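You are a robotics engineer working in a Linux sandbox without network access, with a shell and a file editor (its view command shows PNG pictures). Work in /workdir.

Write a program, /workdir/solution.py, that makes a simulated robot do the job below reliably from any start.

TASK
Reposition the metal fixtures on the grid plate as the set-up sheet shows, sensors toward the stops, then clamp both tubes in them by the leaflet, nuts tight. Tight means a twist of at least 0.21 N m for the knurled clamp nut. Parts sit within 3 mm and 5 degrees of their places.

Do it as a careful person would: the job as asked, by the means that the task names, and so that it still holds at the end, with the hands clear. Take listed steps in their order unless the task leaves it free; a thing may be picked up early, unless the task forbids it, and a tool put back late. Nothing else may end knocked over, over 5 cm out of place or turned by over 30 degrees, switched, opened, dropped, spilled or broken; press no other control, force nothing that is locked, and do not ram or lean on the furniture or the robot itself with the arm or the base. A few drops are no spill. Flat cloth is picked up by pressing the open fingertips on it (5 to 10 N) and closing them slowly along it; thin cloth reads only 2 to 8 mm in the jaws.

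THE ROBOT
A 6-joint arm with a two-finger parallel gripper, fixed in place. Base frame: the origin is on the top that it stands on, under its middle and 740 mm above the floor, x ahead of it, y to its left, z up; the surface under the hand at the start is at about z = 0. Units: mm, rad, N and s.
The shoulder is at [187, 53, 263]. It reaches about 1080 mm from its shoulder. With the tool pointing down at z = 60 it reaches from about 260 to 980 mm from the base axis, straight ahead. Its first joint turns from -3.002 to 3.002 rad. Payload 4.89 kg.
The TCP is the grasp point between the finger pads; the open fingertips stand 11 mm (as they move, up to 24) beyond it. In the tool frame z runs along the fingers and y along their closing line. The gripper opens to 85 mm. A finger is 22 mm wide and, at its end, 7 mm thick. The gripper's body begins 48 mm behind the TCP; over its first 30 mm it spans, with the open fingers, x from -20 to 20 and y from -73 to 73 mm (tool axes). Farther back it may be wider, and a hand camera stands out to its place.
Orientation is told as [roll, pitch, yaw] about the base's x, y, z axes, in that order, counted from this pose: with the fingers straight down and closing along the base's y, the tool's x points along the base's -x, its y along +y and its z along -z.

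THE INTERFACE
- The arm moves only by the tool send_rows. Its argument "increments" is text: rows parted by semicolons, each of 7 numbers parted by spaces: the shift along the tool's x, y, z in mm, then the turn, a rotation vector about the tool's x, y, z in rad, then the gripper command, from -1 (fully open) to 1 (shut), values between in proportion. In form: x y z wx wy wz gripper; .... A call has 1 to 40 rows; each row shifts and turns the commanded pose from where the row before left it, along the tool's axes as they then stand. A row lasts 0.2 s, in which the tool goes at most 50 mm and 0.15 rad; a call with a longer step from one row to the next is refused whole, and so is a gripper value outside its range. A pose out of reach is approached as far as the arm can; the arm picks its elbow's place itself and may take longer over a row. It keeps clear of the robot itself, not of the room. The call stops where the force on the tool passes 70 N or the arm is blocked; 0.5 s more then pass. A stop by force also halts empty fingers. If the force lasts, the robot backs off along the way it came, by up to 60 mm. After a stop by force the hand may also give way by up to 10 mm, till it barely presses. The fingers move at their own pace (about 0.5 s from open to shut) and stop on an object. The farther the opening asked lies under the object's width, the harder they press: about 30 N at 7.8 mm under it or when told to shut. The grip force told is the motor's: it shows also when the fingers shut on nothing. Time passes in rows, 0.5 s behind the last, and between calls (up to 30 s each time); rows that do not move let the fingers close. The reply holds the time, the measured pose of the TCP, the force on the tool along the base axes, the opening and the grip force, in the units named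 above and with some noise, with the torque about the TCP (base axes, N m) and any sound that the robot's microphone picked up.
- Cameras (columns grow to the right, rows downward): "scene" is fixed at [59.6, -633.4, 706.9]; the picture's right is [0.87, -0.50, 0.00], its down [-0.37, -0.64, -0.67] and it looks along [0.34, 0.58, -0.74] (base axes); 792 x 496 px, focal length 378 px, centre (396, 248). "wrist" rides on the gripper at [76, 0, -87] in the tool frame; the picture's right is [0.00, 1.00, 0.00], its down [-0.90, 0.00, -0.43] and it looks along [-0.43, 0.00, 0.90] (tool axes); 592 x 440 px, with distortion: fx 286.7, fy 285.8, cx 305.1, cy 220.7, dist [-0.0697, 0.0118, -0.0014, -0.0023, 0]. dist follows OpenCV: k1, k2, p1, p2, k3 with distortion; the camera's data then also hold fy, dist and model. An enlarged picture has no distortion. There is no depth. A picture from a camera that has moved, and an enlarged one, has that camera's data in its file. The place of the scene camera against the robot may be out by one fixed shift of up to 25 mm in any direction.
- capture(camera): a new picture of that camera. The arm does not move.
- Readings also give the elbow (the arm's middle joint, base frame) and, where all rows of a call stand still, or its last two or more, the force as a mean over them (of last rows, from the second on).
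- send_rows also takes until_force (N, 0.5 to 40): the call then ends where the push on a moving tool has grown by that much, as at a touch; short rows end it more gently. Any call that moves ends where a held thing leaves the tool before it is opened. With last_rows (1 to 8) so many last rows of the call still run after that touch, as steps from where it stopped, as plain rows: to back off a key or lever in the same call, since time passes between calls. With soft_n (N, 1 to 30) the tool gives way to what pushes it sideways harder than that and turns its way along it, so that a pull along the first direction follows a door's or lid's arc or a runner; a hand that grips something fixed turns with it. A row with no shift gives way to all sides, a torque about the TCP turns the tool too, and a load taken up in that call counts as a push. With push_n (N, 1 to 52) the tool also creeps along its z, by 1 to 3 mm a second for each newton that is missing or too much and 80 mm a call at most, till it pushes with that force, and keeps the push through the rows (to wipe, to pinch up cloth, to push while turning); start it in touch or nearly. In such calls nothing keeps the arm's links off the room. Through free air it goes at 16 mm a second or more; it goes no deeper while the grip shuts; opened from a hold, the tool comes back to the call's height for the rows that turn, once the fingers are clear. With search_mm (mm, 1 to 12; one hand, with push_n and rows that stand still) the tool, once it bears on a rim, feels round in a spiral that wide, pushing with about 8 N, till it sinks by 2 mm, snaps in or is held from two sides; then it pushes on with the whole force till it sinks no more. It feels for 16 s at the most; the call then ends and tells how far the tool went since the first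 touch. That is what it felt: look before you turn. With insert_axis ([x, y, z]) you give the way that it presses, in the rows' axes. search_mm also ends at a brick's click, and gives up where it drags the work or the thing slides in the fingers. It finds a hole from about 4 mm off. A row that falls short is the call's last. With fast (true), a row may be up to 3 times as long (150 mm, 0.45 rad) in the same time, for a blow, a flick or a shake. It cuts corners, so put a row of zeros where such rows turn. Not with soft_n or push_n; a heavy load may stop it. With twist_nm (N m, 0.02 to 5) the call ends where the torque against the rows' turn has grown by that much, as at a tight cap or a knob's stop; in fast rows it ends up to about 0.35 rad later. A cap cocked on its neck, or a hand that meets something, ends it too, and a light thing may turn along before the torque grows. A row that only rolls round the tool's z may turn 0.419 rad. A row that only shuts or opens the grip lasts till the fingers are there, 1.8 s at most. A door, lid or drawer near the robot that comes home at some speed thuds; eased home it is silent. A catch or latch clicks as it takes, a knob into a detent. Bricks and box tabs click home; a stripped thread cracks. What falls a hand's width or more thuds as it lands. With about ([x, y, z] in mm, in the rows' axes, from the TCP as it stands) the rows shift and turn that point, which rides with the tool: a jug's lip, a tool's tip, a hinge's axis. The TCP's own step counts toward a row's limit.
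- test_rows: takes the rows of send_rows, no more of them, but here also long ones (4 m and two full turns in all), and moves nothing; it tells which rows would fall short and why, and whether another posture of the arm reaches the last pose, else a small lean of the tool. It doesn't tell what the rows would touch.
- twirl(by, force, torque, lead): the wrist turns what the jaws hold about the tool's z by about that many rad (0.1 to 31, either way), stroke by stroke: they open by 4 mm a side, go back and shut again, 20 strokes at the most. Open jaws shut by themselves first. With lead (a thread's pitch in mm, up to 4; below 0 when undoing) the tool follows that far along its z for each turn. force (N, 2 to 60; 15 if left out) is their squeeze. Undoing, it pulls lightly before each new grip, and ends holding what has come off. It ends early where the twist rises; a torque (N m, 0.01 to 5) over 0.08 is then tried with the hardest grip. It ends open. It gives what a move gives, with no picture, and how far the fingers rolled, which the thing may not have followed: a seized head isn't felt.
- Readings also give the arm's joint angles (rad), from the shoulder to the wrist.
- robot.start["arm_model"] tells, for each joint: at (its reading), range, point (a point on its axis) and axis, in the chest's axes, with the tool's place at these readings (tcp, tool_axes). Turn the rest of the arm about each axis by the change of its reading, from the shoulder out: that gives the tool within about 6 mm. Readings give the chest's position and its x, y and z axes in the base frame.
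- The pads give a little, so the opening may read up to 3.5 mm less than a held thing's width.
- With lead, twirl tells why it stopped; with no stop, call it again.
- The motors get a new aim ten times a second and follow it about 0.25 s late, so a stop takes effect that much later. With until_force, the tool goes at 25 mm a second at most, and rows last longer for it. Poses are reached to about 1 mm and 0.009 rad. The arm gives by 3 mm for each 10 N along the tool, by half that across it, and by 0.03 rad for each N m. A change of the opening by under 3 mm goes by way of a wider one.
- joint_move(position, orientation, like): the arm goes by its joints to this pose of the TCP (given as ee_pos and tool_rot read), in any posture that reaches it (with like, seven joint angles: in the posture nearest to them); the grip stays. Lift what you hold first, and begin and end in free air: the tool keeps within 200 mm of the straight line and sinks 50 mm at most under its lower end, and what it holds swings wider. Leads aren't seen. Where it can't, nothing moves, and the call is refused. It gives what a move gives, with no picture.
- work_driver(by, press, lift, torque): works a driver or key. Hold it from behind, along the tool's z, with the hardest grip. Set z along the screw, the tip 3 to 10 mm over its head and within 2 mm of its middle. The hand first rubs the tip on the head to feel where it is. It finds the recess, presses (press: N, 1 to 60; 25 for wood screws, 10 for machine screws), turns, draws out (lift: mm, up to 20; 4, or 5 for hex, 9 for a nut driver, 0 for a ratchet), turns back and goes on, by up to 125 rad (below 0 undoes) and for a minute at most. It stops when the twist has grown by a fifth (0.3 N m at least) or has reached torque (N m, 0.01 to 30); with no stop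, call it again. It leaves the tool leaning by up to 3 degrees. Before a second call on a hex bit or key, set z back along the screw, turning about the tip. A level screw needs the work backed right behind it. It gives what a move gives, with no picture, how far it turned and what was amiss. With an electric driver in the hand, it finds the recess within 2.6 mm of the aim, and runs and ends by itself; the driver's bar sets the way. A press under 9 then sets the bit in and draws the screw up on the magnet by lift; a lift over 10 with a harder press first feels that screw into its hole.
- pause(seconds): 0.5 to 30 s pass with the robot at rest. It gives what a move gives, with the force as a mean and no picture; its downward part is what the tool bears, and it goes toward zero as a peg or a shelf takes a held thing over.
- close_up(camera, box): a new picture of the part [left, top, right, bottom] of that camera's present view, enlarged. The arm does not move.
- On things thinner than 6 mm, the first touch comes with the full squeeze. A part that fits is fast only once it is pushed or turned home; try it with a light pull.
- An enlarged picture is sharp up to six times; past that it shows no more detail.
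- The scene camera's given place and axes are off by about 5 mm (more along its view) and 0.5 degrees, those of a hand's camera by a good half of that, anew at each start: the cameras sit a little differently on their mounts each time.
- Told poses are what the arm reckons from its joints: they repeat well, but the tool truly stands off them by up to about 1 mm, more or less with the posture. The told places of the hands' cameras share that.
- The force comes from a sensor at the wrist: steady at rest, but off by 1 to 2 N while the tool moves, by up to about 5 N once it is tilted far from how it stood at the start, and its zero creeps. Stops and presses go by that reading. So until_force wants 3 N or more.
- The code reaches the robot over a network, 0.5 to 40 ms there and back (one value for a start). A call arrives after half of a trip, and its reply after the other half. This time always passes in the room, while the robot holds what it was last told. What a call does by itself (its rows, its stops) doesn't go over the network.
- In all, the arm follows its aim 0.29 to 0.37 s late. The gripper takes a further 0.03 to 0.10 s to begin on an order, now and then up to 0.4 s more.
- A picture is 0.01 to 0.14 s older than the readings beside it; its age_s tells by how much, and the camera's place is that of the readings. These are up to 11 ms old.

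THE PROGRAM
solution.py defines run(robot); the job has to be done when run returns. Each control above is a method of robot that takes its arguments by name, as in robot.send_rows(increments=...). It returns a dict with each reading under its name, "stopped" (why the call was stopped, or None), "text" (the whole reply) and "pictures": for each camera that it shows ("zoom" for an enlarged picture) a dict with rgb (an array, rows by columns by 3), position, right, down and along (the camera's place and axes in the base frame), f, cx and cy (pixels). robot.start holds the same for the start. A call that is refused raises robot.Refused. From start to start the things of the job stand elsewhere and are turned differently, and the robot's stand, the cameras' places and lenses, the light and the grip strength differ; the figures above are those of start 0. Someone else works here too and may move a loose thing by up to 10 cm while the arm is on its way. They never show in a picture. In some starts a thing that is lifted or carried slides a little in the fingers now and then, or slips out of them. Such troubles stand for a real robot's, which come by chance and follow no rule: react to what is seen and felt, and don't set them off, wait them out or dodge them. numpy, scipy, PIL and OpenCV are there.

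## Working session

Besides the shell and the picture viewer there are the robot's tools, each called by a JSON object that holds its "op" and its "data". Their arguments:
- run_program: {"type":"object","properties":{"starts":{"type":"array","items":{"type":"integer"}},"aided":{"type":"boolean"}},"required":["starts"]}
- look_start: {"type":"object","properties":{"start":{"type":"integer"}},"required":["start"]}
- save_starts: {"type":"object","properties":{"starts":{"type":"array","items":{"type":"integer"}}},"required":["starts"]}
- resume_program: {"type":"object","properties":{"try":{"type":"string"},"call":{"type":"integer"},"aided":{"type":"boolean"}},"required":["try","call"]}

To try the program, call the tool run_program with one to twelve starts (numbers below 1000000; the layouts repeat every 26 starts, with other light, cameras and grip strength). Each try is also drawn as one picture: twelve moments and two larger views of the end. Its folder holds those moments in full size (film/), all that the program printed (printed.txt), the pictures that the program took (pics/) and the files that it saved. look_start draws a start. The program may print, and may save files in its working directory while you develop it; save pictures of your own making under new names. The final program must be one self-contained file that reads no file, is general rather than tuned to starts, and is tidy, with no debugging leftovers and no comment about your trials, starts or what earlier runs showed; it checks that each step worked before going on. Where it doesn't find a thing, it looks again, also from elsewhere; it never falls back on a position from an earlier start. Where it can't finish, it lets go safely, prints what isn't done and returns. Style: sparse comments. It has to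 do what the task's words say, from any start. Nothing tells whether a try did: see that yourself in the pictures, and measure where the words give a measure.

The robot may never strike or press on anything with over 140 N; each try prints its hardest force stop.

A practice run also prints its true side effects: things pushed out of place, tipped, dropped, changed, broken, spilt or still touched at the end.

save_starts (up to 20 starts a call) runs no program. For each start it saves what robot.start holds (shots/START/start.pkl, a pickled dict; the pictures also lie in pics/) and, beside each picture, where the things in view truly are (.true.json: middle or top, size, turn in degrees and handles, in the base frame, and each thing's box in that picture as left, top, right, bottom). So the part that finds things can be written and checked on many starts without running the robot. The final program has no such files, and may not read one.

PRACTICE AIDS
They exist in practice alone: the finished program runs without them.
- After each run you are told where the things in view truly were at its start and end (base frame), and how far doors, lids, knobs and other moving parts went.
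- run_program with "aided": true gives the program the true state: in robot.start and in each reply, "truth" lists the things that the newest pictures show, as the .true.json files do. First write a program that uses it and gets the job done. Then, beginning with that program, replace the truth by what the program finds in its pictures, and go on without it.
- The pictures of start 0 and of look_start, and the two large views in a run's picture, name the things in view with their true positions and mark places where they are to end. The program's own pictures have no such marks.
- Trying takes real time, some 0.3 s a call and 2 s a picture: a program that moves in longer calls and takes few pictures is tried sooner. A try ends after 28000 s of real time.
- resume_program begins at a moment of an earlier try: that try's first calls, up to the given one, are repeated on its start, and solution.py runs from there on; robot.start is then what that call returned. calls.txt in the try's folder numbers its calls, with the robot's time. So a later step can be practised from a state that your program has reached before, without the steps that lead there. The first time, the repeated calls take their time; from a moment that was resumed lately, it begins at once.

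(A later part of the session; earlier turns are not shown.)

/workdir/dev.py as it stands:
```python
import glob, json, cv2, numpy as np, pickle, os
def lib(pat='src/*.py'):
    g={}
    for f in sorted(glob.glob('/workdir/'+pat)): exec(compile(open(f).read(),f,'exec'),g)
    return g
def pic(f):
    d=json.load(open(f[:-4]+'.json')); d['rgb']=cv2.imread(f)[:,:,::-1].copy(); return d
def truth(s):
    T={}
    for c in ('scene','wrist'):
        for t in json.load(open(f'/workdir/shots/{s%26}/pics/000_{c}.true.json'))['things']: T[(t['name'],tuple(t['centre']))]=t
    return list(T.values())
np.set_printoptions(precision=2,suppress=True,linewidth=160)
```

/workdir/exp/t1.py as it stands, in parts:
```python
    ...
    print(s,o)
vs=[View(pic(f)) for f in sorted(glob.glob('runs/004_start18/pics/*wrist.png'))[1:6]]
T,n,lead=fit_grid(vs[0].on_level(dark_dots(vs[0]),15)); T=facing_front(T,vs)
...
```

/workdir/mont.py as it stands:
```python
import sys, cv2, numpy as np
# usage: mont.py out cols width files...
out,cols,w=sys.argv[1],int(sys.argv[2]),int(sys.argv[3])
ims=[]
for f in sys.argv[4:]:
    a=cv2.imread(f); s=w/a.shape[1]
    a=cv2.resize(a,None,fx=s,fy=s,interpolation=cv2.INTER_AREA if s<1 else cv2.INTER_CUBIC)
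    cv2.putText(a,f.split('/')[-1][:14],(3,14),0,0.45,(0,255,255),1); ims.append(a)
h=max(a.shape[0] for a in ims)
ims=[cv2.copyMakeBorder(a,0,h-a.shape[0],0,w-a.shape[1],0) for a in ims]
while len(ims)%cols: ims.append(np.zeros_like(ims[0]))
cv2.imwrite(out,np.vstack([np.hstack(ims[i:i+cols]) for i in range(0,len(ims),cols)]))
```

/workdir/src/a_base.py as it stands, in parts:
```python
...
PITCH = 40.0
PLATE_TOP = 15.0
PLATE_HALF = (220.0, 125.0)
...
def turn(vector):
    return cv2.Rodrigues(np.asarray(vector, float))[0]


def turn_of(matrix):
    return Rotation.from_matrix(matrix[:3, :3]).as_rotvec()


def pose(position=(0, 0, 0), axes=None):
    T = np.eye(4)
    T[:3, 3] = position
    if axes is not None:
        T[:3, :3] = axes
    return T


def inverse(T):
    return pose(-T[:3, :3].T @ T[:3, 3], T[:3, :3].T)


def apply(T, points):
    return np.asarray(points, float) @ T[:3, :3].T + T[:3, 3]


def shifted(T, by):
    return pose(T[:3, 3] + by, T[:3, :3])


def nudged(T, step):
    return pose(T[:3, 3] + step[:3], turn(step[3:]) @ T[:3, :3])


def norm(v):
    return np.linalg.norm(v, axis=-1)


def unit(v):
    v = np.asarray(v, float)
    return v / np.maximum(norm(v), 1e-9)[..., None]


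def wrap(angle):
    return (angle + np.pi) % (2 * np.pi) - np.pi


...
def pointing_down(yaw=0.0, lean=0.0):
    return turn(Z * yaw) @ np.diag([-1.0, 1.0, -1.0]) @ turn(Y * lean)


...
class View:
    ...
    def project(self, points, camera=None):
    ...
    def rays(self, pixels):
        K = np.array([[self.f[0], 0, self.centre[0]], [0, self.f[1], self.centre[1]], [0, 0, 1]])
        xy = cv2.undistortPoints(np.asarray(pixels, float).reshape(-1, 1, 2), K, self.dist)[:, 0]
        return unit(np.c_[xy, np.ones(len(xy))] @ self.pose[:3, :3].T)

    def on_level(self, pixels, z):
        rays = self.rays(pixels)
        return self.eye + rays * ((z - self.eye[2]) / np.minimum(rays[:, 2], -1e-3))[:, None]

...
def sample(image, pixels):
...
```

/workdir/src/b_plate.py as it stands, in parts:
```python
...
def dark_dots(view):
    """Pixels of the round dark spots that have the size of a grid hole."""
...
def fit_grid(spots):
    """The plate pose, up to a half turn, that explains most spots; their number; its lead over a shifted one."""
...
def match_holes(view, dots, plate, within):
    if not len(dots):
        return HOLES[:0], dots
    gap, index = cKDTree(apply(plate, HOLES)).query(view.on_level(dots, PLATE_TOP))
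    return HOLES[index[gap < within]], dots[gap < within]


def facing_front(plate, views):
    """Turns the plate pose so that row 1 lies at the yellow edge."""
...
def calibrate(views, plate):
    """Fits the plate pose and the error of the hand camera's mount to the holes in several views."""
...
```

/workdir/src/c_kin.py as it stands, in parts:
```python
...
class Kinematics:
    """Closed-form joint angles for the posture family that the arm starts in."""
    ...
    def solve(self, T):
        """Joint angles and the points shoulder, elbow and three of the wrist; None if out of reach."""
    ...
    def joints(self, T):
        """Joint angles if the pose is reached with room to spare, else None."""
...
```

```bash
cd /workdir && cat > exp/arm0.py <<'E'
import time
class Arm:
    def __init__(s,robot):
        s.r=robot; s.g=-1; s.upd(robot.start); s.aim=s.T.copy(); s.K=Kinematics(robot.start)
    def upd(s,d):
        s.last=d; s.T=pose(d['ee_pos'],Rotation.from_euler('xyz',d['tool_rot']).as_matrix()@pointing_down())
    def show(s,tag):
        d=s.last
        print(tag,s.T[:3,3].round(1),'err',(s.T-s.aim)[:3,3].round(1),turn_of(s.T@inverse(s.aim)).round(3),'F',d['contact_force'],'w',d['width'],d['finger_force'],d['stopped'],'t',d['t'])
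    def move(s,T,g=None,step=45,hold=2,quiet=True,**k):
        if g is not None: s.g=g
        if s.K.joints(T) is None: print('unreach',T[:3,3]); return None
        rv=turn_of(inverse(s.aim)@T); D=(T-s.aim)[:3,3]
        n=max(1,int(np.ceil(max(norm(D)/step,norm(rv)/0.14))))
        rows=[];Rc=s.aim[:3,:3]
        for i in range(n):
            rows.append(' '.join('%.4f'%v for v in (*(Rc.T@D/n),*(rv/n),s.g))); Rc=Rc@turn(rv/n)
        rows+=['0 0 0 0 0 0 %.3f'%s.g]*hold
        d=s.r.send_rows(increments=';'.join(rows),**k); s.upd(d); s.aim=T.copy()
        if not quiet or norm((s.T-T)[:3,3])>2: s.show('mv')
        return d
    def camto(s,target,yaw,dist,tilt=0,z=1):
        R=pointing_down(yaw,tilt); al=R@np.array([-0.43,0,0.903])
        if s.move(pose(np.array(target)-al*dist-R@np.array([76,0,-87]),R)) is None: return
        if z==1: s.r.capture(camera='wrist')
        else: s.r.close_up(camera='wrist',box=[305-296/z,220-220/z,305+296/z,220+220/z])
        print('pic',target,yaw,tilt,s.last['joint angles'])
E
cat src/a_base.py src/c_kin.py exp/arm0.py > solution.py; cat >> solution.py <<'E'
def run(robot):
    a=Arm(robot); tr=robot.start['truth']
    get=lambda n:[np.array(t['centre']) for t in tr if n in t['name']]
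    c=np.array([295,-450,15.])
    for yaw,dist,tilt in ((0,400,0.44),(0.8,380,0),(-1.57,380,0),(-3.0,380,0),(-1.57,330,0.44),(0,330,0)): a.camto(c,yaw,dist,tilt)
    a.camto([456,-306,10],0,300,0.3,4)
    a.camto([275,-630,30],0,280,0.44,4)
    a.camto([275,-630,30],0,330,-0.6,4)
    a.camto([395,-630,45],0,400,-0.55,4)
    a.camto([295,-490,55],0,330,-0.6,3)
    a.camto([295,-490,90],0,230,-0.3,6)
    a.camto([318,-100,30],0,350,0.44,2)
    a.camto([318,-100,30],0.6,350,0,2)
    a.camto(c,0,400,0)
    for t in tr:
        p=np.array(t['centre'])
        if norm(p)<800 and t['name'] in('clamp strap','thick washer','knurled clamp nut'):
            if t['name'] in a.__dict__: continue
            a.__dict__[t['name']]=1
            yaw=-1.57
            if 'strap' in t['name']: yaw=-1.57+wrap(2*(np.radians(t['yaw'])+1.57))/2
            a.camto(p,yaw,300,0.44,4); a.camto(p,yaw,400,-0.7,6)
    a.move(pose([60,-400,150],pointing_down(0)),hold=0,quiet=False)
    for i in range(3): a.upd(robot.pause(seconds=0.5)); a.show('pause')
    for xy,g,z in (([100,-380],1,34),([100,-380],-0.22,32),([100,-380],-1,22),([215,-430],1,49)):
        a.move(pose([*xy,70],pointing_down(0)),g=g,hold=3)
        a.move(pose([*xy,z],pointing_down(0)),quiet=False)
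        d=a.move(pose([*xy,z-16],pointing_down(0)),step=1,hold=0,until_force=4,quiet=False); print(d['text'][:200].split('\n')[0])
        a.aim=a.T.copy(); a.move(a.aim,quiet=False)
        a.move(shifted(a.aim,Z*20),quiet=False); a.aim=a.T.copy()
    a.move(pose([100,-380,70],pointing_down(0)),g=1,hold=3)
    a.move(pose([100,-380,28],pointing_down(0)),quiet=False)
    d=a.move(a.aim,hold=8,push_n=10,quiet=False); print(d['text'][-200:])
    a.aim=a.T.copy(); a.move(a.aim,quiet=False)
    a.move(shifted(a.aim,Z*40),quiet=False); a.aim=a.T.copy()
    for g in(-0.5,0,0.5,0.8): a.move(a.aim,g=g,hold=0,quiet=False)
    a.move(pose([150,-450,200],pointing_down(0.0)),g=-0.22,quiet=False); robot.capture(camera='scene')
E
```

```text
(no output)
```

{"op": "run_program", "data": {"starts": [7], "aided": true}}

```text
start 7: the program ran to its end; ended at 110 s after 71 calls; force stops 0; side effects: none; picture: runs/005_start7/film.png
truly, at the start (base frame, mm): vee fixture middle [275.0, -270.0, 30.0], turned -180.0 degrees; vee fixture middle [275.0, -630.0, 30.0], turned -180.0 degrees; vee fixture middle [456.0, -306.0, 10.0], turned 27.0 degrees; vee fixture middle [355.0, -630.0, 30.0], turned -180.0 degrees; end stop middle [395.0, -270.0, 43.0], turned -180.0 degrees; end stop middle [395.0, -630.0, 43.0], turned -180.0 degrees; sensor post middle [428.0, -191.0, 38.0], turned 113.0 degrees; sensor post middle [323.0, -768.0, 38.0], turned 27.0 degrees; cut tube middle [315.0, -77.0, 31.0], turned 0.0 degrees; cut tube middle [321.0, -128.0, 31.0], turned 0.0 degrees; clamp strap middle [70.0, -580.0, 10.0], turned 27.0 degrees; thick washer middle [258.0, -807.0, 4.0], turned 88.0 degrees; clamp strap middle [334.0, -914.0, 10.0], turned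 -30.0 degrees; thick washer middle [213.0, -806.0, 4.0], turned 162.0 degrees; knurled clamp nut middle [211.0, -743.0, 10.0], turned -55.0 degrees; knurled clamp nut middle [77.0, -806.0, 10.0], turned -61.0 degrees
truly, at the end (base frame, mm): vee fixture middle [275.0, -270.0, 30.0], turned -180.0 degrees; vee fixture middle [275.0, -630.0, 30.0], turned -180.0 degrees; vee fixture middle [456.0, -306.0, 10.0], turned 27.0 degrees; vee fixture middle [355.0, -630.0, 30.0], turned -180.0 degrees; end stop middle [395.0, -270.0, 43.0], turned -180.0 degrees; end stop middle [395.0, -630.0, 43.0], turned -180.0 degrees; sensor post middle [428.0, -191.0, 38.0], turned 113.0 degrees; sensor post middle [323.0, -768.0, 38.0], turned 27.0 degrees; cut tube middle [315.0, -77.0, 31.0], turned 0.0 degrees; cut tube middle [321.0, -128.0, 31.0], turned 0.0 degrees; clamp strap middle [70.0, -580.0, 10.0], turned 27.0 degrees; thick washer middle [258.0, -807.0, 4.0], turned 88.0 degrees; clamp strap middle [334.0, -914.0, 10.0], turned -30.0 degrees; thick washer middle [213.0, -806.0, 4.0], turned 162.0 degrees; knurled clamp nut middle [211.0, -743.0, 10.0], turned -55.0 degrees; knurled clamp nut middle [77.0, -806.0, 10.0], turned -61.0 degrees
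 F [0.0, 0.1, 0.4] w 51.5 0.2 None t 76.0
mv [ 100.1 -379.7   40.5] err [-0.1  0.2 -0.2] [-0.002 -0.    -0.   ] F [-0.3, -0.2, -0.4] w 51.5 0.1 None t 77.3
mv [ 100.  -379.8   21.7] err [ 0.   0.2 -0.3] [-0.002  0.005  0.002] F [0.1, 0.2, 0.0] w 85.1 0.0 None t 80.4
mv [ 100.  -380.4   11. ] err [ 0.  -0.4  5. ] [-0.002  0.005  0.002] F [0.0, 0.6, 1.0] w 85.1 0.0 stopped in row 15: the force on the tool changed by as much as was asked; the commanded pose now lies on the row's line, as far along as the tool got t 83.9
t: 83.9
mv [ 100.1 -380.4   11. ] err [0.1 0.  0. ] [0. 0. 0.] F [0.1, 0.5, 0.7] w 85.1 0.3 None t 85.2
mv [ 100.1 -380.    30.6] err [ 0.1  0.4 -0.4] [-0.002 -0.     0.   ] F [0.0, 0.1, -0.8] w 85.1 0.0 None t 86.5
mv [ 214.7 -430.9   49.5] err [-0.3 -0.9  0.5] [0.007 0.002 0.002] F [-0.3, 0.3, 0.5] w 0.0 34.3 None t 89.8
mv [ 214.6 -431.1   41.8] err [-0.4 -1.1  8.8] [0.007 0.    0.002] F [0.0, -0.8, 0.4] w 0.0 34.4 stopped in row 10: the force on the tool changed by as much as was asked; the commanded pose now lies on the row's line, as far along as the tool got t 92.2
t: 92.2
mv [ 214.6 -431.1   41.8] err [0. 0. 0.] [-0.     0.002  0.   ] F [0.2, -0.3, 0.1] w 0.0 34.8 None t 93.6
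mv [ 214.4 -430.9   62.4] err [-0.2  0.2  0.6] [-0.     0.002  0.   ] F [-0.1, 0.1, -0.4] w 0.0 34.5 None t 94.9
mv [ 100.9 -379.2   27.5] err [ 0.9  0.8 -0.5] [ 0.     0.    -0.007] F [0.1, -0.1, 0.0] w 0.0 34.8 None t 98.2
mv [ 100.6 -379.4   23.9] err [ 0.6  0.6 -4.1] [-0.002  0.    -0.007] F [0.5, 2.1, 9.6] w 0.0 34.4 None t 100.7
1.817]
elbow: [22.8, -173.0, 650.1]
joints allow a turn about the tool's z of: [4.887, -1.222]
chest position: [-0.1, 0.1, 263.2]
chest axes: [[1.0, 0.0, 0.0], [0.0, 1.0, -0.0001], [0.0, 0.0001, 1.0]]
mv [ 100.6 -379.4   23.9] err [0. 0. 0.] [0. 0. 0.] F [0.5, 2.2, 9.8] w 0.0 34.9 None t 102.0
mv [ 100.5 -379.4   60.4] err [-0.1  0.  -3.5] [0. 0. 0.] F [0.2, -0.3, -0.9] w 0.0 34.1 None t 103.3
mv [ 100.4 -379.4   60.4] err [-0.1  0.   0. ] [0. 0. 0.] F [0.4, -0.2, -0.6] w 63.7 0.1 None t 104.7
mv [ 100.5 -379.4   60.4] err [0. 0. 0.] [ 0.002 -0.    -0.   ] F [0.3, 0.0, -0.8] w 42.9 0.1 None t 105.8
mv [ 100.5 -379.4   60.3] err [ 0.   0.  -0.1] [ 0.002 -0.    -0.   ] F [0.3, -0.1, -0.6] w 21.4 0.1 None t 106.9
mv [ 100.5 -379.4   60.3] err [ 0.   0.  -0.1] [ 0.002 -0.    -0.   ] F [0.2, -0.3, -0.6] w 7.6 0.1 None t 108.3
mv [ 149.6 -449.1  200.4] err [-0.4  0.9  0.4] [-0.003 -0.     0.002] F [-0.2, 0.1, -0.8] w 51.5 0.1 None t 110.2
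```

```bash
cd /workdir && grep -v '^pic' runs/005_start7/printed.txt | head -16 | cut -c1-150; P=runs/005_start7/pics; python3 mont.py tmp/a.png 4 444 $(ls $P/*zoom.png)
```

```text
mv [  52.5 -584.2  203.9] err [9.6 9.6 4.9] [-0.033 -0.007  0.16 ] F [0.6, 2.0, 0.8] w 85.1 0.1 None t 46.6
mv [ 279.4 -419.9  159.5] err [-13.4  46.6   1.6] [-0.039 -0.009  0.162] F [-1.5, -1.1, -0.7] w 85.1 0.0 None t 49.6
unreach [ 211.02419115 -773.37841984  198.95862251]
mv [ 202.1 -459.2  160.8] err [-8.7 33.7  2.9] [-0.038 -0.008  0.161] F [-1.1, 2.2, -0.7] w 85.1 0.1 None t 52.4
mv [ 154.  -439.3  156.7] err [ 94.  -39.3   6.7] [-0.375 -0.439 -0.892] F [-0.5, 1.8, -0.4] w 85.1 0.1 None t 54.2
pause [ 154.  -439.3  156.6] err [ 94.  -39.3   6.6] [-0.375 -0.439 -0.892] F [-0.7, 2.3, -0.6] w 85.1 0.0 None t 55.2
pause [ 154.  -439.3  156.6] err [ 94.  -39.3   6.6] [-0.375 -0.439 -0.892] F [-0.8, 2.0, -0.7] w 85.1 0.1 None t 56.3
pause [ 154.  -439.3  156.6] err [ 94.  -39.3   6.6] [-0.375 -0.439 -0.892] F [-0.9, 2.1, -0.5] w 85.1 0.1 None t 57.3
mv [ 209.  -492.9  106.6] err [ 109.  -112.9   36.6] [-0.374 -0.436 -0.893] F [-0.6, 2.7, -0.1] w 0.0 30.7 None t 59.2
mv [ 216.2 -510.2   75.9] err [ 116.2 -130.2   41.9] [-0.374 -0.436 -0.893] F [-1.1, 2.2, 0.1] w 0.0 30.3 None t 60.6
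mv [ 218.9 -518.1   62.3] err [ 118.9 -138.1   44.3] [-0.374 -0.436 -0.893] F [-1.1, 2.3, 0.1] w 0.0 30.4 None t 64.5
t: 64.5
mv [ 218.9 -518.    62.3] err [0.  0.1 0. ] [0. 0. 0.] F [-1.0, 2.2, 0.3] w 0.0 30.2 None t 65.8
mv [ 218.9 -517.9   82.4] err [0.  0.2 0.1] [0. 0. 0.] F [-0.7, 2.1, -1.1] w 0.0 30.8 None t 67.2
mv [ 100.2 -380.    31.6] err [ 0.2  0.  -0.4] [-0.002 -0.004  0.002] F [0.2, -0.3, 0.4] w 51.5 0.2 None t 71.4
mv [ 100.2 -379.9   20.7] err [0.2 0.1 4.7] [ 0.    -0.004  0.002] F [-0.2, 0.2, 0.4] w 51.5 0.0 stopped in row 14: the force on the tool changed by a
```

View /workdir/tmp/a.png

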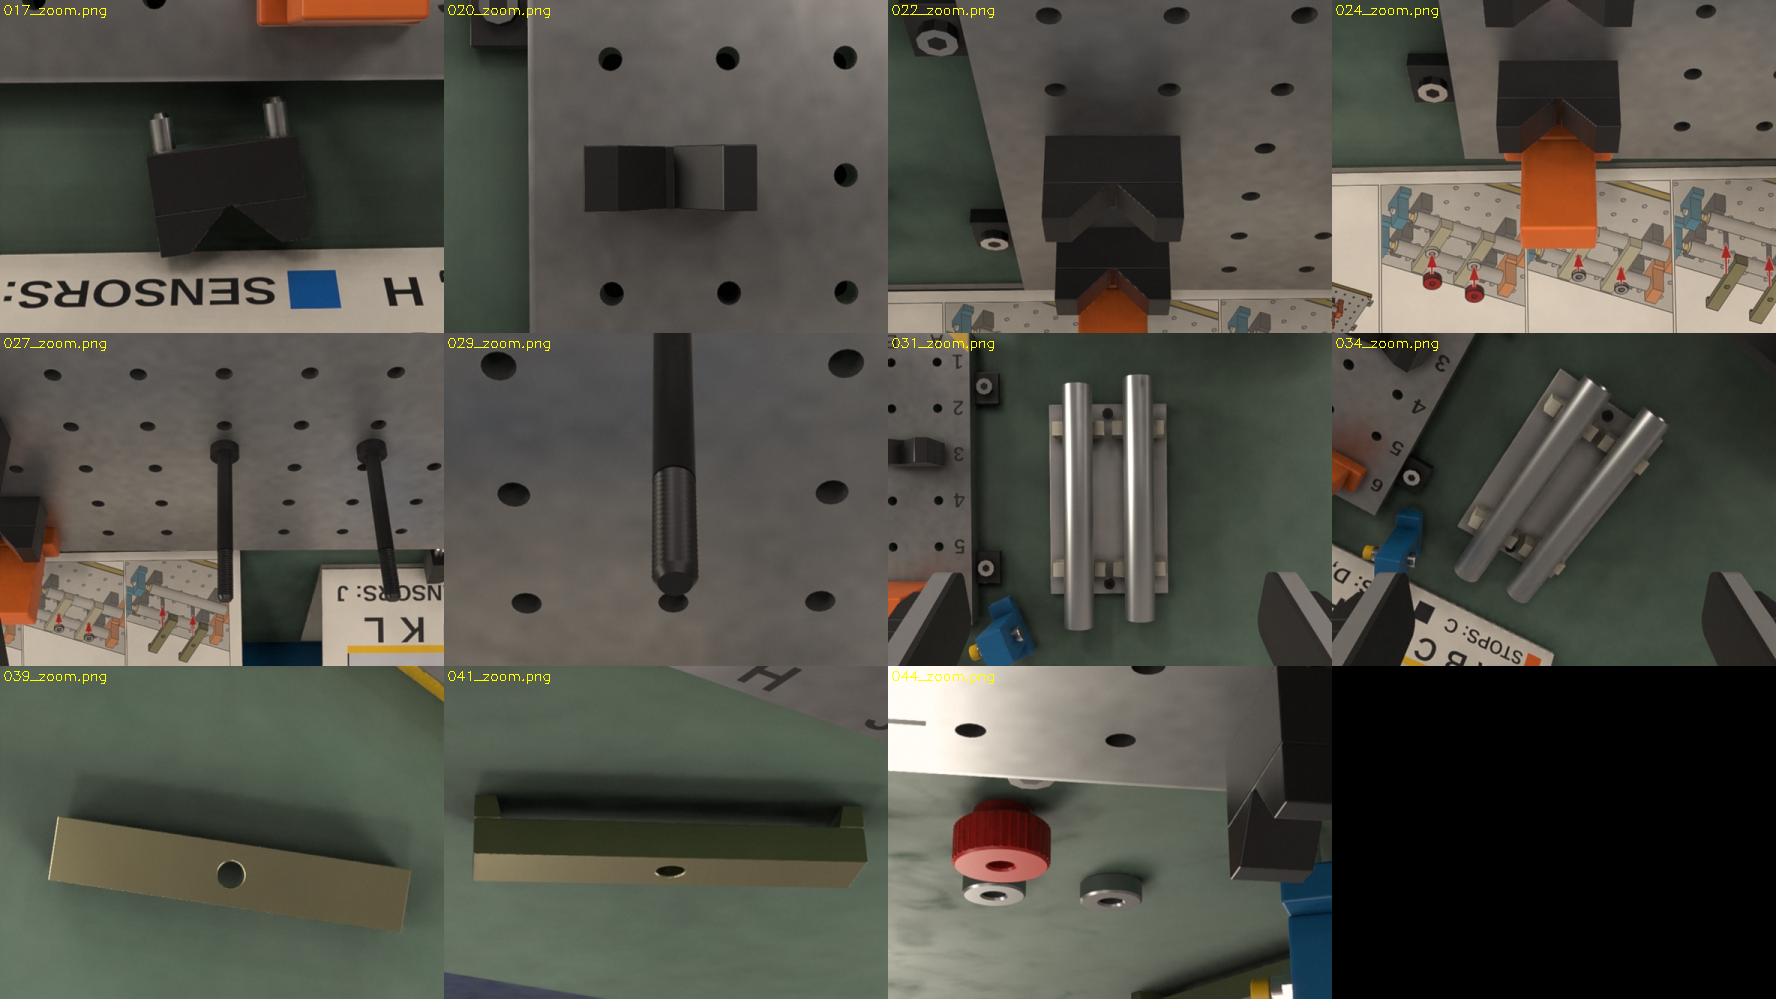

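```bash
cd /workdir && sed -i 's/^PLATE_TOP = 15.0/PLATE_TOP = 18.0/' src/a_base.py
cat > exp/t3.py <<'E'
from dev import *
globals().update(lib())
def load(run,n):
    fs=sorted(glob.glob(f'runs/{run}/pics/*wrist.png'))[1:1+n]
    vs=[View(pic(f)) for f in fs]
    T,n,lead=fit_grid(vs[0].on_level(dark_dots(vs[0]),18)); T=facing_front(T,vs)
    m,T=calibrate(vs,T); print(m[:3,3],np.degrees(turn_of(m)),T[:3,3],np.degrees(turn_of(T)))
    for v in vs:
        h,s=match_holes(v,dark_dots(v),T,3); e=v.on_level(s,18)-apply(T,h); print(len(h),e.mean(0),e.std(0))
    return m,T,vs
def rect(v,T,w,h,s,step=10,gain=1.0):
    xs=np.arange(-w/2,w/2,1/s); ys=np.arange(h/2,-h/2,-1/s)
    P=np.stack([*np.meshgrid(xs,ys),np.zeros((len(ys),len(xs)))],-1)
    im=sample(v.rgb,v.project(apply(T,P)))[:,:,::-1]; im=(255*(im/255.)**(1/gain)).astype(np.uint8).copy()
    o=im.copy()
    for x in range(-1000,1000,step):
        u=int(round((x+w/2)*s)); cv2.line(o,(u,0),(u,im.shape[0]),(255,255,0),1); cv2.putText(im,str(x),(u+1,10),0,0.33,(0,255,255),1)
        u=int(round((h/2-x)*s)); cv2.line(o,(0,u),(im.shape[1],u),(255,255,0),1); cv2.putText(im,str(x),(0,u-1),0,0.33,(0,255,255),1)
    return cv2.addWeighted(im,0.8,o,0.2,0)
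def vert(p,yaw): return pose(p,turn(Z*np.radians(yaw))@turn(X*np.pi/2))
if __name__=='__main__':
    m4,T4,_=load('004_start18',5); m5,T5,_=load('005_start7',6)
    V4=lambda n:View(pic(f'runs/004_start18/pics/{n:03d}_zoom.png'),m4)
    V5=lambda n:View(pic(f'runs/005_start7/pics/{n:03d}_zoom.png'),m5)
    d=lambda a:np.array([np.cos(np.radians(a)),np.sin(np.radians(a)),0])
    ims=[rect(V5(17),pose([456,-306,20],turn(Z*np.radians(-83))),70,70,6,gain=1.8),
     rect(V5(17),pose([456,-306,10],turn(Z*np.radians(-83))),70,70,6,gain=1.8),
     rect(V5(29),vert([295,-490,90],-90),70,70,6,gain=1.8),
     rect(V4(18),vert([457,-436,40],172),84,84,5,gain=1.3),
     rect(V4(15),pose([457,-436,47],turn(Z*np.radians(172))),70,70,6),
     rect(V5(41),vert(np.array([70,-580,0])+11*d(27)+40*d(-63),-63),70,70,6,gain=1.5),
     rect(V5(44),vert([211,-743,0],9),70,70,6,gain=1.5),
     rect(V4(27),pose([632,-448,20]),42,42,10,5)]
    cv2.imwrite('tmp/a.png',np.vstack([np.hstack([i[:420,:420] for i in ims[k:k+4]]) for k in (0,4)]))
E
./py exp/t3.py
```

```text
[-1.17 -0.02  2.59] [ 0.   -0.15  0.07] [ 526.07 -109.28    0.  ] [  0.     0.   -45.18]
54 [-0.19  0.06  0.  ] [0.12 0.11 0.  ]
52 [ 0.14 -0.02  0.  ] [0.08 0.09 0.  ]
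56 [ 0.13 -0.03  0.  ] [0.13 0.15 0.  ]
54 [-0.1  -0.02  0.  ] [0.1  0.15 0.  ]
50 [ 0.08 -0.06  0.  ] [0.09 0.14 0.  ]
[-1.   -0.92  0.91] [ 0.16 -0.12  0.19] [ 296.13 -448.74    0.  ] [ -0.    -0.   -90.04]
55 [ 0.06 -0.04  0.  ] [0.09 0.1  0.  ]
52 [0.   0.02 0.  ] [0.13 0.09 0.  ]
55 [-0.04 -0.05  0.  ] [0.08 0.12 0.  ]
48 [-0.04 -0.12  0.  ] [0.14 0.09 0.  ]
56 [-0.01  0.2   0.  ] [0.09 0.08 0.  ]
52 [ 0.05 -0.04  0.  ] [0.11 0.12 0.  ]
```

View /workdir/tmp/a.png

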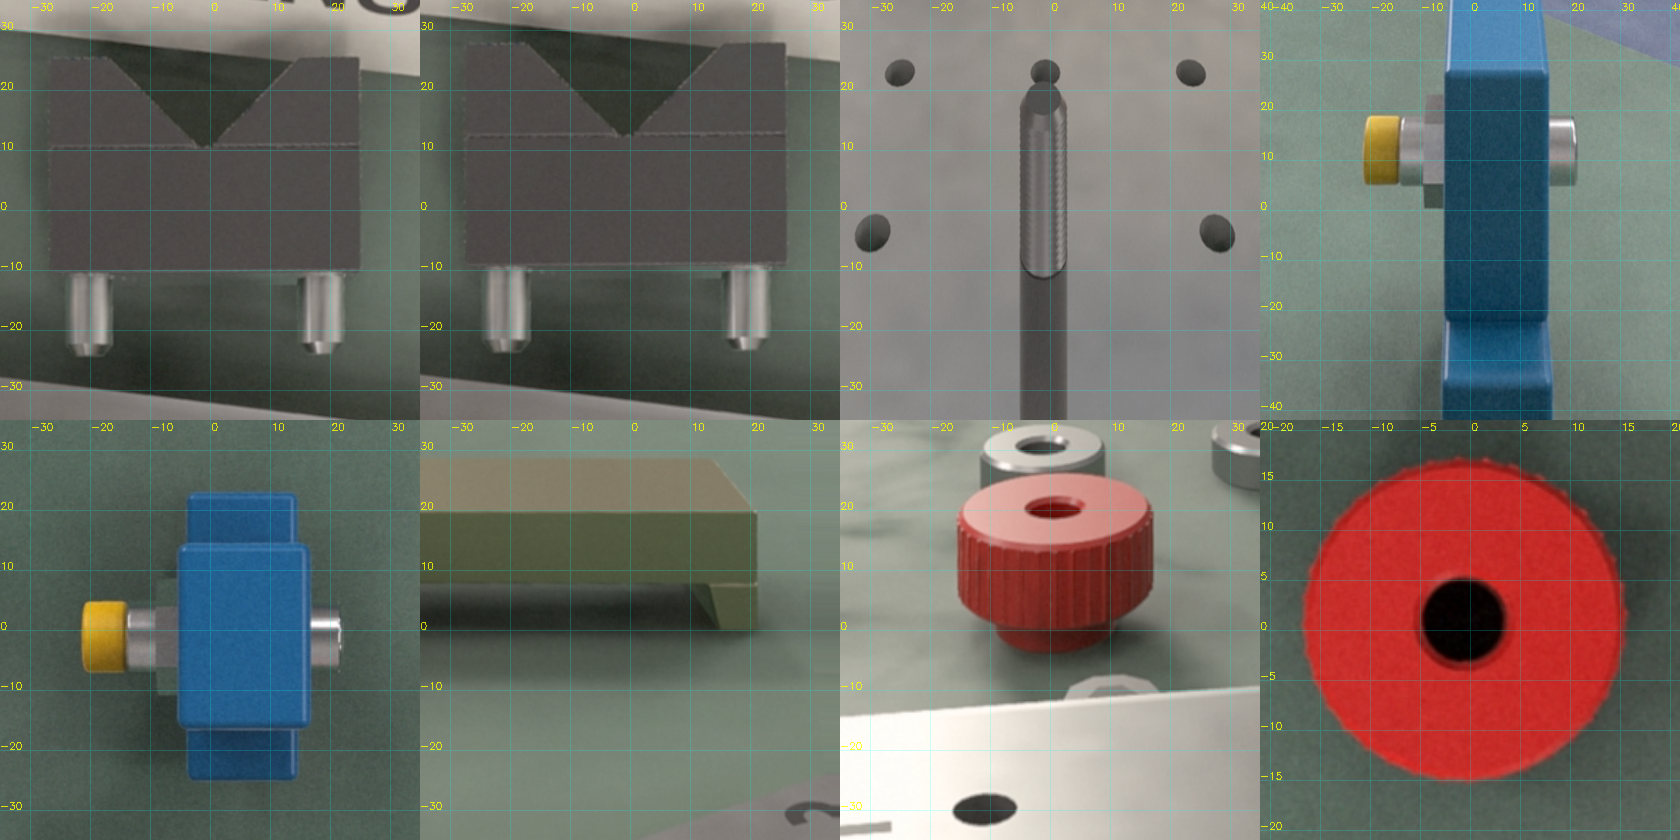

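```bash
cd /workdir && cat >> dev.py <<'E'
def true_plate(s):
    s%=26
    p,a=((526.6,-109.4),-45)
    if s in(3,10,17,24): p=(562.0,-144.8)
    if s==2: p=(526.6,-180.1)
    if s in(5,6,7,12,19,21,22): p,a=(295,-450),-90
    if s==14: p,a=(245,-500),-90
    T=np.eye(4); T[:2,3]=p; a=np.radians(a); T[:2,:2]=[[np.cos(a),-np.sin(a)],[np.sin(a),np.cos(a)]]; return T
def grid(ims,cols):
    ims=list(ims)
    while len(ims)%cols: ims.append(np.zeros_like(ims[0]))
    return np.vstack([np.hstack(ims[i:i+cols]) for i in range(0,len(ims),cols)])
E
cat > exp/t4.py <<'E'
from dev import *
globals().update(lib())
def sview(s,c='scene'):
    d=pickle.load(open(f'shots/{s}/start.pkl','rb')); v=View(d['pictures'][c]); P=true_plate(s); dots=dark_dots(v)
    T,n,lead=fit_grid(v.on_level(dots,18))
    if T is None or lead<1: return None
    if T[:3,0]@P[:3,0]<0: T=T@pose(axes=turn(Z*np.pi))
    h,uv=match_holes(v,dots,T,10)
    x=least_squares(lambda x:np.r_[(v.project(apply(P,h),nudged(v.told,x))-uv).ravel(),x[3:]*10],np.zeros(6),loss='soft_l1',f_scale=.5).x
    v.pose=inverse(P)@nudged(v.told,x); v.eye=v.pose[:3,3]; return v
if __name__=='__main__':
    from exp.t3 import rect
    def tri(obs):
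        A=np.zeros((3,3));b=np.zeros(3);L=[]
        for s,uv in obs:
            v=sview(s); r=v.rays([uv])[0]; M=np.eye(3)-np.outer(r,r); A+=M; b+=M@v.eye; L.append((v,uv))
        p=np.linalg.solve(A,b); return p,[round(float(norm(v.project(p)-uv)),1) for v,uv in L]
    print('sheet TL',tri([(18,(144,89)),(20,(108,126)),(14,(739,51)),(5,(711,275))]))
    print('sheet TR',tri([(18,(341,87)),(20,(316,117)),(14,(529,299)),(5,(575,469))]))
    print('sheet BL',tri([(18,(163,229)),(20,(142,264)),(14,(494,153)),(5,(553,254))]))
    print('sheet BR',tri([(18,(346,226)),(20,(330,248)),(14,(429,241)),(5,(428,357))]))
    print('leaf TL',tri([(18,(391,89)),(20,(348,113)),(19,(347,66)),(6,(603,375))]))
    print('leaf TR',tri([(18,(584,89)),(20,(539,105)),(19,(569,55))]))
    print('leaf BL',tri([(18,(391,226)),(20,(355,248)),(19,(361,211)),(6,(489,295))]))
    print('leaf BR',tri([(18,(572,226)),(20,(531,238)),(19,(556,196)),(6,(307,385))]))
    ims=[rect(sview(s),pose([0,0,0]),1200,900,0.48,100,1.3) for s in (20,14,10,2,6,12)]
    cv2.imwrite('tmp/a.png',grid(ims,3))
E
./py exp/t4.py
```

```text
sheet TL (array([-421.25,  293.36,  291.55]), [9.5, 8.3, 51.1, 14.9])
sheet TR (array([-43.78, 327.33, 275.15]), [11.1, 14.9, 37.6, 26.4])
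sheet BL (array([-378.45,  147.56,   37.12]), [15.8, 15.4, 39.0, 13.7])
sheet BR (array([-30.17, 173.05,  22.08]), [4.3, 8.3, 29.0, 12.7])
leaf TL (array([ 50.44, 293.24, 291.58]), [18.3, 2.6, 17.2, 11.0])
leaf TR (array([488.42, 367.11, 246.56]), [15.7, 1.7, 15.7])
leaf BL (array([ 43.91, 168.81,  32.06]), [17.0, 3.7, 13.1, 7.5])
leaf BR (array([440.75, 133.52,  59.33]), [14.3, 2.1, 13.0, 9.8])
```

View /workdir/tmp/a.png

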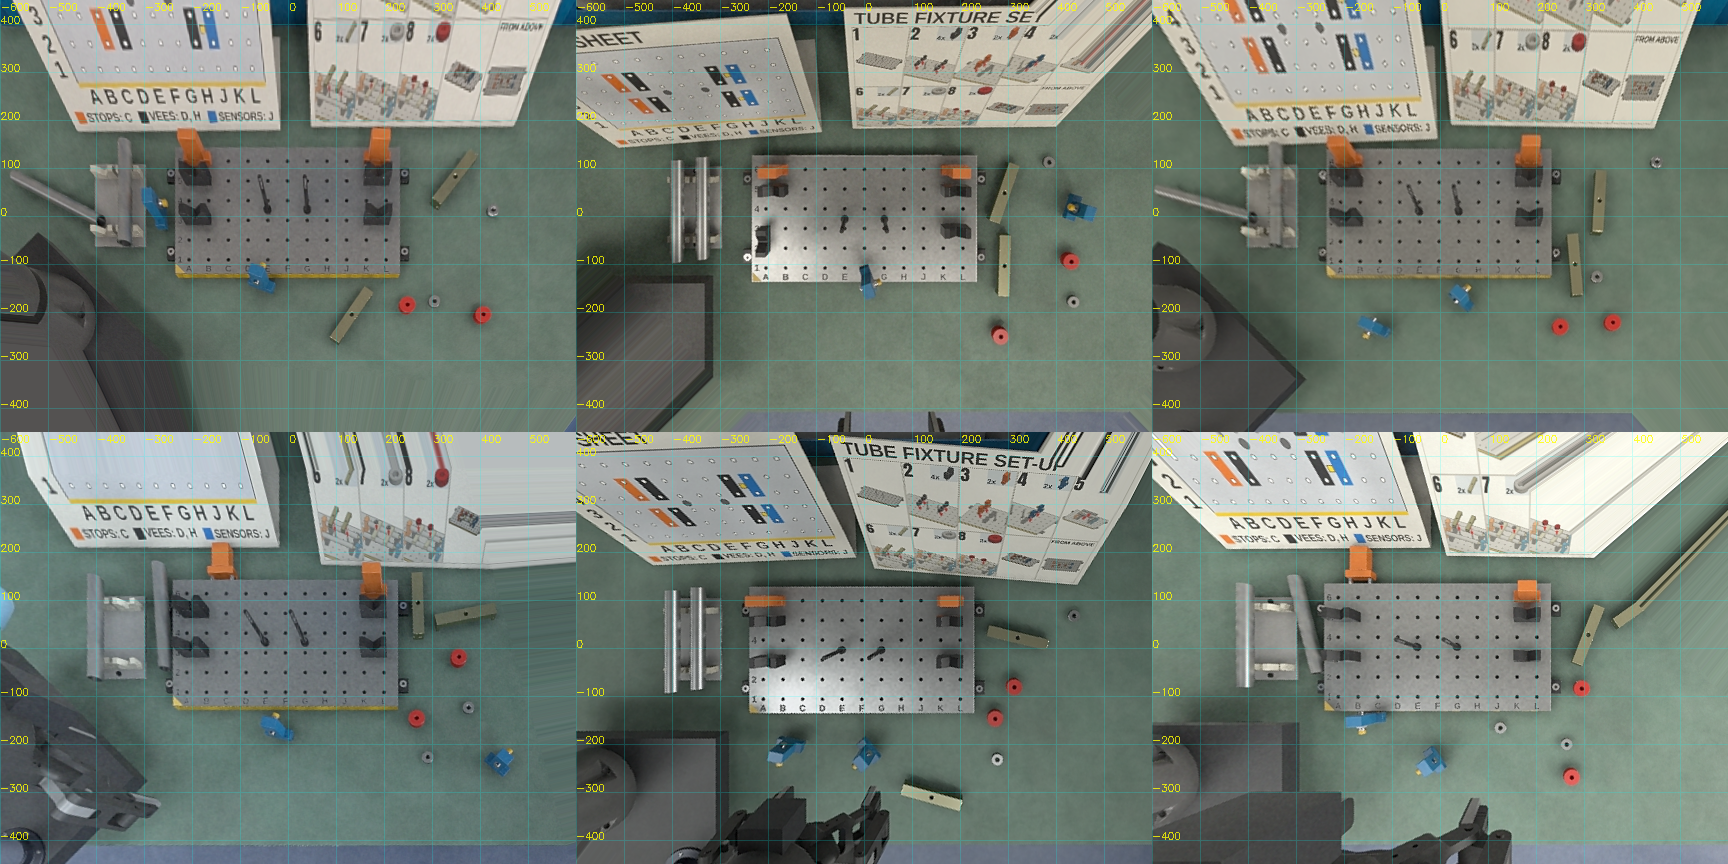

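```bash
cd /workdir && cat > exp/t5.py <<'E'
from dev import *
globals().update(lib())
from exp.t3 import rect,load,vert
from exp.t4 import sview
m,T,vs=load('004_start18',5)
for v in vs: v.pose=inverse(T)@v.pose; v.eye=v.pose[:3,3]
sc=sview(18)
def tri(obs):
    A=np.zeros((3,3));b=np.zeros(3)
    for v,uv in obs:
        r=v.rays([uv])[0]; M=np.eye(3)-np.outer(r,r); A+=M; b+=M@v.eye
    p=np.linalg.solve(A,b); print(p,[round(float(norm(v.project(p)-uv)),1) for v,uv in obs]); return p
sBR=tri([(vs[2],(449,201)),(vs[3],(346,68)),(vs[4],(244,58)),(vs[1],(319,322)),(sc,(346,226))])
lBL=tri([(vs[3],(419,106)),(vs[4],(337,42)),(vs[1],(257,318)),(sc,(391,226))])
lBR=tri([(vs[1],(15,306)),(sc,(572,226))]); sBL=tri([(vs[1],(559,320)),(sc,(163,229))])
for a,b,uv in((sBL,sBR,(144,89)),(sBR,sBL,(341,87)),(lBL,lBR,(391,89)),(lBR,lBL,(584,89))):
    n=unit((b-a)*[1,1,0]); r=sc.rays([uv])[0]; p=sc.eye+r*((a-sc.eye)@n)/(r@n); print(norm(b-a),p,norm(p-a),np.degrees(np.arccos(unit(p-a)[2])))
m,T,v5=load('005_start7',6)
def V5(n):
    v=View(pic(f'runs/005_start7/pics/{n:03d}_zoom.png'),m); v.pose=inverse(T)@v.pose; v.eye=v.pose[:3,3]; return v
s10=sview(10); s10.pose=true_plate(10)@s10.pose
ims=[rect(v5[0],pose([0,0,18]),520,520,1,20),rect(V5(31),pose([-320,20,4]),260,260,2,20),rect(V5(34),pose([-320,20,4]),260,260,2,20),rect(s10,pose([0,0,100]),520,520,1,40,1.6)]
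cv2.imwrite('tmp/a.png',grid(ims,4))
E
./py exp/t5.py | grep -v '^[45]'
cat src/a_base.py src/c_kin.py exp/arm0.py > solution.py; cat >> solution.py <<'E'
def run(robot):
    a=Arm(robot); v=View(robot.start['pictures']['scene'])
    p=v.eye+np.array([330,330,-230.])
    for yaw,g,lean in ((0.785,-1,0),(0.785,-0.3,0),(0.785,0.4,0),(-0.785,0.4,0),(-2.35,0.4,0)):
        a.move(pose(p,pointing_down(yaw,lean)),g=g,quiet=False)
        u=v.project(p+Z*70); robot.close_up(camera='scene',box=[u[0]-150,max(0,u[1]-94),u[0]+150,max(0,u[1]-94)+188])
    print(robot.test_rows(increments='0 0 0 0 0 1 0; 0 0 0 0 0 1 0;500 0 0 0 0 0 0'))
    print(robot.test_rows(increments='0 0 0 0 0 0.1 0'))
    print(robot.send_rows(increments=';'.join(['0 0 0 0 0 0.3 0']*8)))
E
```

```text
[-1.17 -0.02  2.59] [ 0.   -0.15  0.07] [ 526.07 -109.28    0.  ] [  0.     0.   -45.18]
[-23.44 194.76   1.55] [1.2, 1.7, 1.2, 0.4, 0.9]
[ 79.97 185.53   4.75] [0.7, 0.5, 0.8, 0.3]
[507.72 184.33  -1.16] [0.5, 0.3]
[-449.54  195.39    0.31] [1.4, 1.0]
[-1.   -0.92  0.91] [ 0.16 -0.12  0.19] [ 296.13 -448.74    0.  ] [ -0.    -0.   -90.04]
```

{"op": "run_program", "data": {"starts": [11], "aided": true}}

```text
start 11: the program ran to its end; ended at 15 s after 13 calls; force stops 0; side effects: none; picture: runs/006_start11/film.png
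truly, at the start (base frame, mm): vee fixture middle [385.0, 4.0, 30.0], turned -135.0 degrees; vee fixture middle [640.0, -251.0, 30.0], turned -135.0 degrees; vee fixture middle [442.0, 60.0, 30.0], turned -135.0 degrees; vee fixture middle [696.0, -194.0, 30.0], turned -135.0 degrees; end stop middle [470.0, 88.0, 43.0], turned -135.0 degrees; end stop middle [725.0, -166.0, 43.0], turned -135.0 degrees; sensor post middle [312.0, -192.0, 38.0], turned -78.0 degrees; sensor post middle [773.0, -336.0, 38.0], turned 61.0 degrees; cut tube middle [277.0, 168.0, 31.0], turned 45.0 degrees; cut tube middle [317.0, 136.0, 31.0], turned 45.0 degrees; clamp strap middle [856.0, -444.0, 10.0], turned -3.0 degrees; thick washer middle [807.0, -192.0, 4.0], turned -144.0 degrees; clamp strap middle [579.0, -512.0, 10.0], turned 114.0 degrees; thick washer middle [591.0, -379.0, 4.0], turned 177.0 degrees; knurled clamp nut middle [495.0, -394.0, 10.0], turned 60.0 degrees; knurled clamp nut middle [685.0, -444.0, 10.0], turned -162.0 degrees
truly, at the end (base frame, mm): vee fixture middle [385.0, 4.0, 30.0], turned -135.0 degrees; vee fixture middle [640.0, -251.0, 30.0], turned -135.0 degrees; vee fixture middle [442.0, 60.0, 30.0], turned -135.0 degrees; vee fixture middle [696.0, -194.0, 30.0], turned -135.0 degrees; end stop middle [470.0, 88.0, 43.0], turned -135.0 degrees; end stop middle [725.0, -166.0, 43.0], turned -135.0 degrees; sensor post middle [312.0, -192.0, 38.0], turned -78.0 degrees; sensor post middle [773.0, -336.0, 38.0], turned 61.0 degrees; cut tube middle [277.0, 168.0, 31.0], turned 45.0 degrees; cut tube middle [317.0, 136.0, 31.0], turned 45.0 degrees; clamp strap middle [856.0, -444.0, 10.0], turned -3.0 degrees; thick washer middle [807.0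, -192.0, 4.0], turned -144.0 degrees; clamp strap middle [579.0, -512.0, 10.0], turned 114.0 degrees; thick washer middle [591.0, -379.0, 4.0], turned 177.0 degrees; knurled clamp nut middle [495.0, -394.0, 10.0], turned 60.0 degrees; knurled clamp nut middle [685.0, -444.0, 10.0], turned -162.0 degrees
he arm can': 'row 6 (row 6: joint 6 at its end (1 is at the shoulder); short by 1.0 mm and 0.297 rad)', "joints allow a turn about the tool's z of": [0.0, -6.109], 'chest position': [-0.2, 0.0, 262.9], 'chest axes': [[1.0, 0.0, 0.0], [0.0, 1.0, 0.0], [0.0, 0.0, 1.0]], 'truth': [{'name': 'vee fixture', 'centre': [385.0, 4.0, 30.0], 'size': [20.0, 52.0, 49.0], 'yaw': -135.0, 'tilt': 0, 'foot_top_z': [5.0, 54.0]}, {'name': 'vee fixture', 'centre': [640.0, -251.0, 30.0], 'size': [20.0, 52.0, 49.0], 'yaw': -135.0, 'tilt': 0, 'foot_top_z': [5.0, 54.0]}, {'name': 'vee fixture', 'centre': [442.0, 60.0, 30.0], 'size': [20.0, 52.0, 49.0], 'yaw': -135.0, 'tilt': 0, 'foot_top_z': [5.0, 54.0]}, {'name': 'vee fixture', 'centre': [696.0, -194.0, 30.0], 'size': [20.0, 52.0, 49.0], 'yaw': -135.0, 'tilt': 0, 'foot_top_z': [5.0, 54.0]}, {'name': 'end stop', 'centre': [470.0, 88.0, 43.0], 'size': [20.0, 52.0, 75.0], 'yaw': -135.0, 'tilt': 0, 'foot_top_z': [5.0, 80.0]}, {'name': 'end stop', 'centre': [725.0, -166.0, 43.0], 'size': [20.0, 52.0, 75.0], 'yaw': -135.0, 'tilt': 0, 'foot_top_z': [5.0, 80.0]}, {'name': 'sensor post', 'centre': [312.0, -192.0, 38.0], 'size': [42.0, 52.0, 75.0], 'yaw': -78.0, 'tilt': 0, 'foot_top_z': [0.0, 75.0]}, {'name': 'sensor post', 'centre': [773.0, -336.0, 38.0], 'size': [42.0, 52.0, 75.0], 'yaw': 61.0, 'tilt': 0, 'foot_top_z': [0.0, 75.0]}, {'name': 'cut tube', 'centre': [277.0, 168.0, 31.0], 'size': [200.0, 25.0, 25.0], 'yaw': 45.0, 'tilt': 0, 'foot_top_z':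 [18.0, 43.0]}, {'name': 'cut tube', 'centre': [317.0, 136.0, 31.0], 'size': [200.0, 25.0, 25.0], 'yaw': 45.0, 'tilt': 0, 'foot_top_z': [18.0, 43.0]}, {'name': 'clamp strap', 'centre': [856.0, -444.0, 10.0], 'size': [22.0, 124.0, 20.0], 'yaw': -3.0, 'tilt': 0, 'foot_top_z': [0.0, 20.0]}, {'name': 'thick washer', 'centre': [807.0, -192.0, 4.0], 'size': [24.0, 24.0, 8.0], 'yaw': -144.0, 'tilt': 0, 'foot_top_z': [0.0, 8.0]}, {'name': 'clamp strap', 'centre': [579.0, -512.0, 10.0], 'size': [22.0, 124.0, 20.0], 'yaw': 114.0, 'tilt': 0, 'foot_top_z': [0.0, 20.0]}, {'name': 'thick washer', 'centre': [591.0, -379.0, 4.0], 'size': [24.0, 24.0, 8.0], 'yaw': 177.0, 'tilt': 0, 'foot_top_z': [0.0, 8.0]}, {'name': 'knurled clamp nut', 'centre': [495.0, -394.0, 10.0], 'size': [32.0, 30.0, 20.0], 'yaw': 60.0, 'tilt': 0, 'foot_top_z': [0.0, 20.0]}, {'name': 'knurled clamp nut', 'centre': [685.0, -444.0, 10.0], 'size': [32.0, 30.0, 20.0], 'yaw': -162.0, 'tilt': 0, 'foot_top_z': [0.0, 20.0]}], 'pictures': {}}
```

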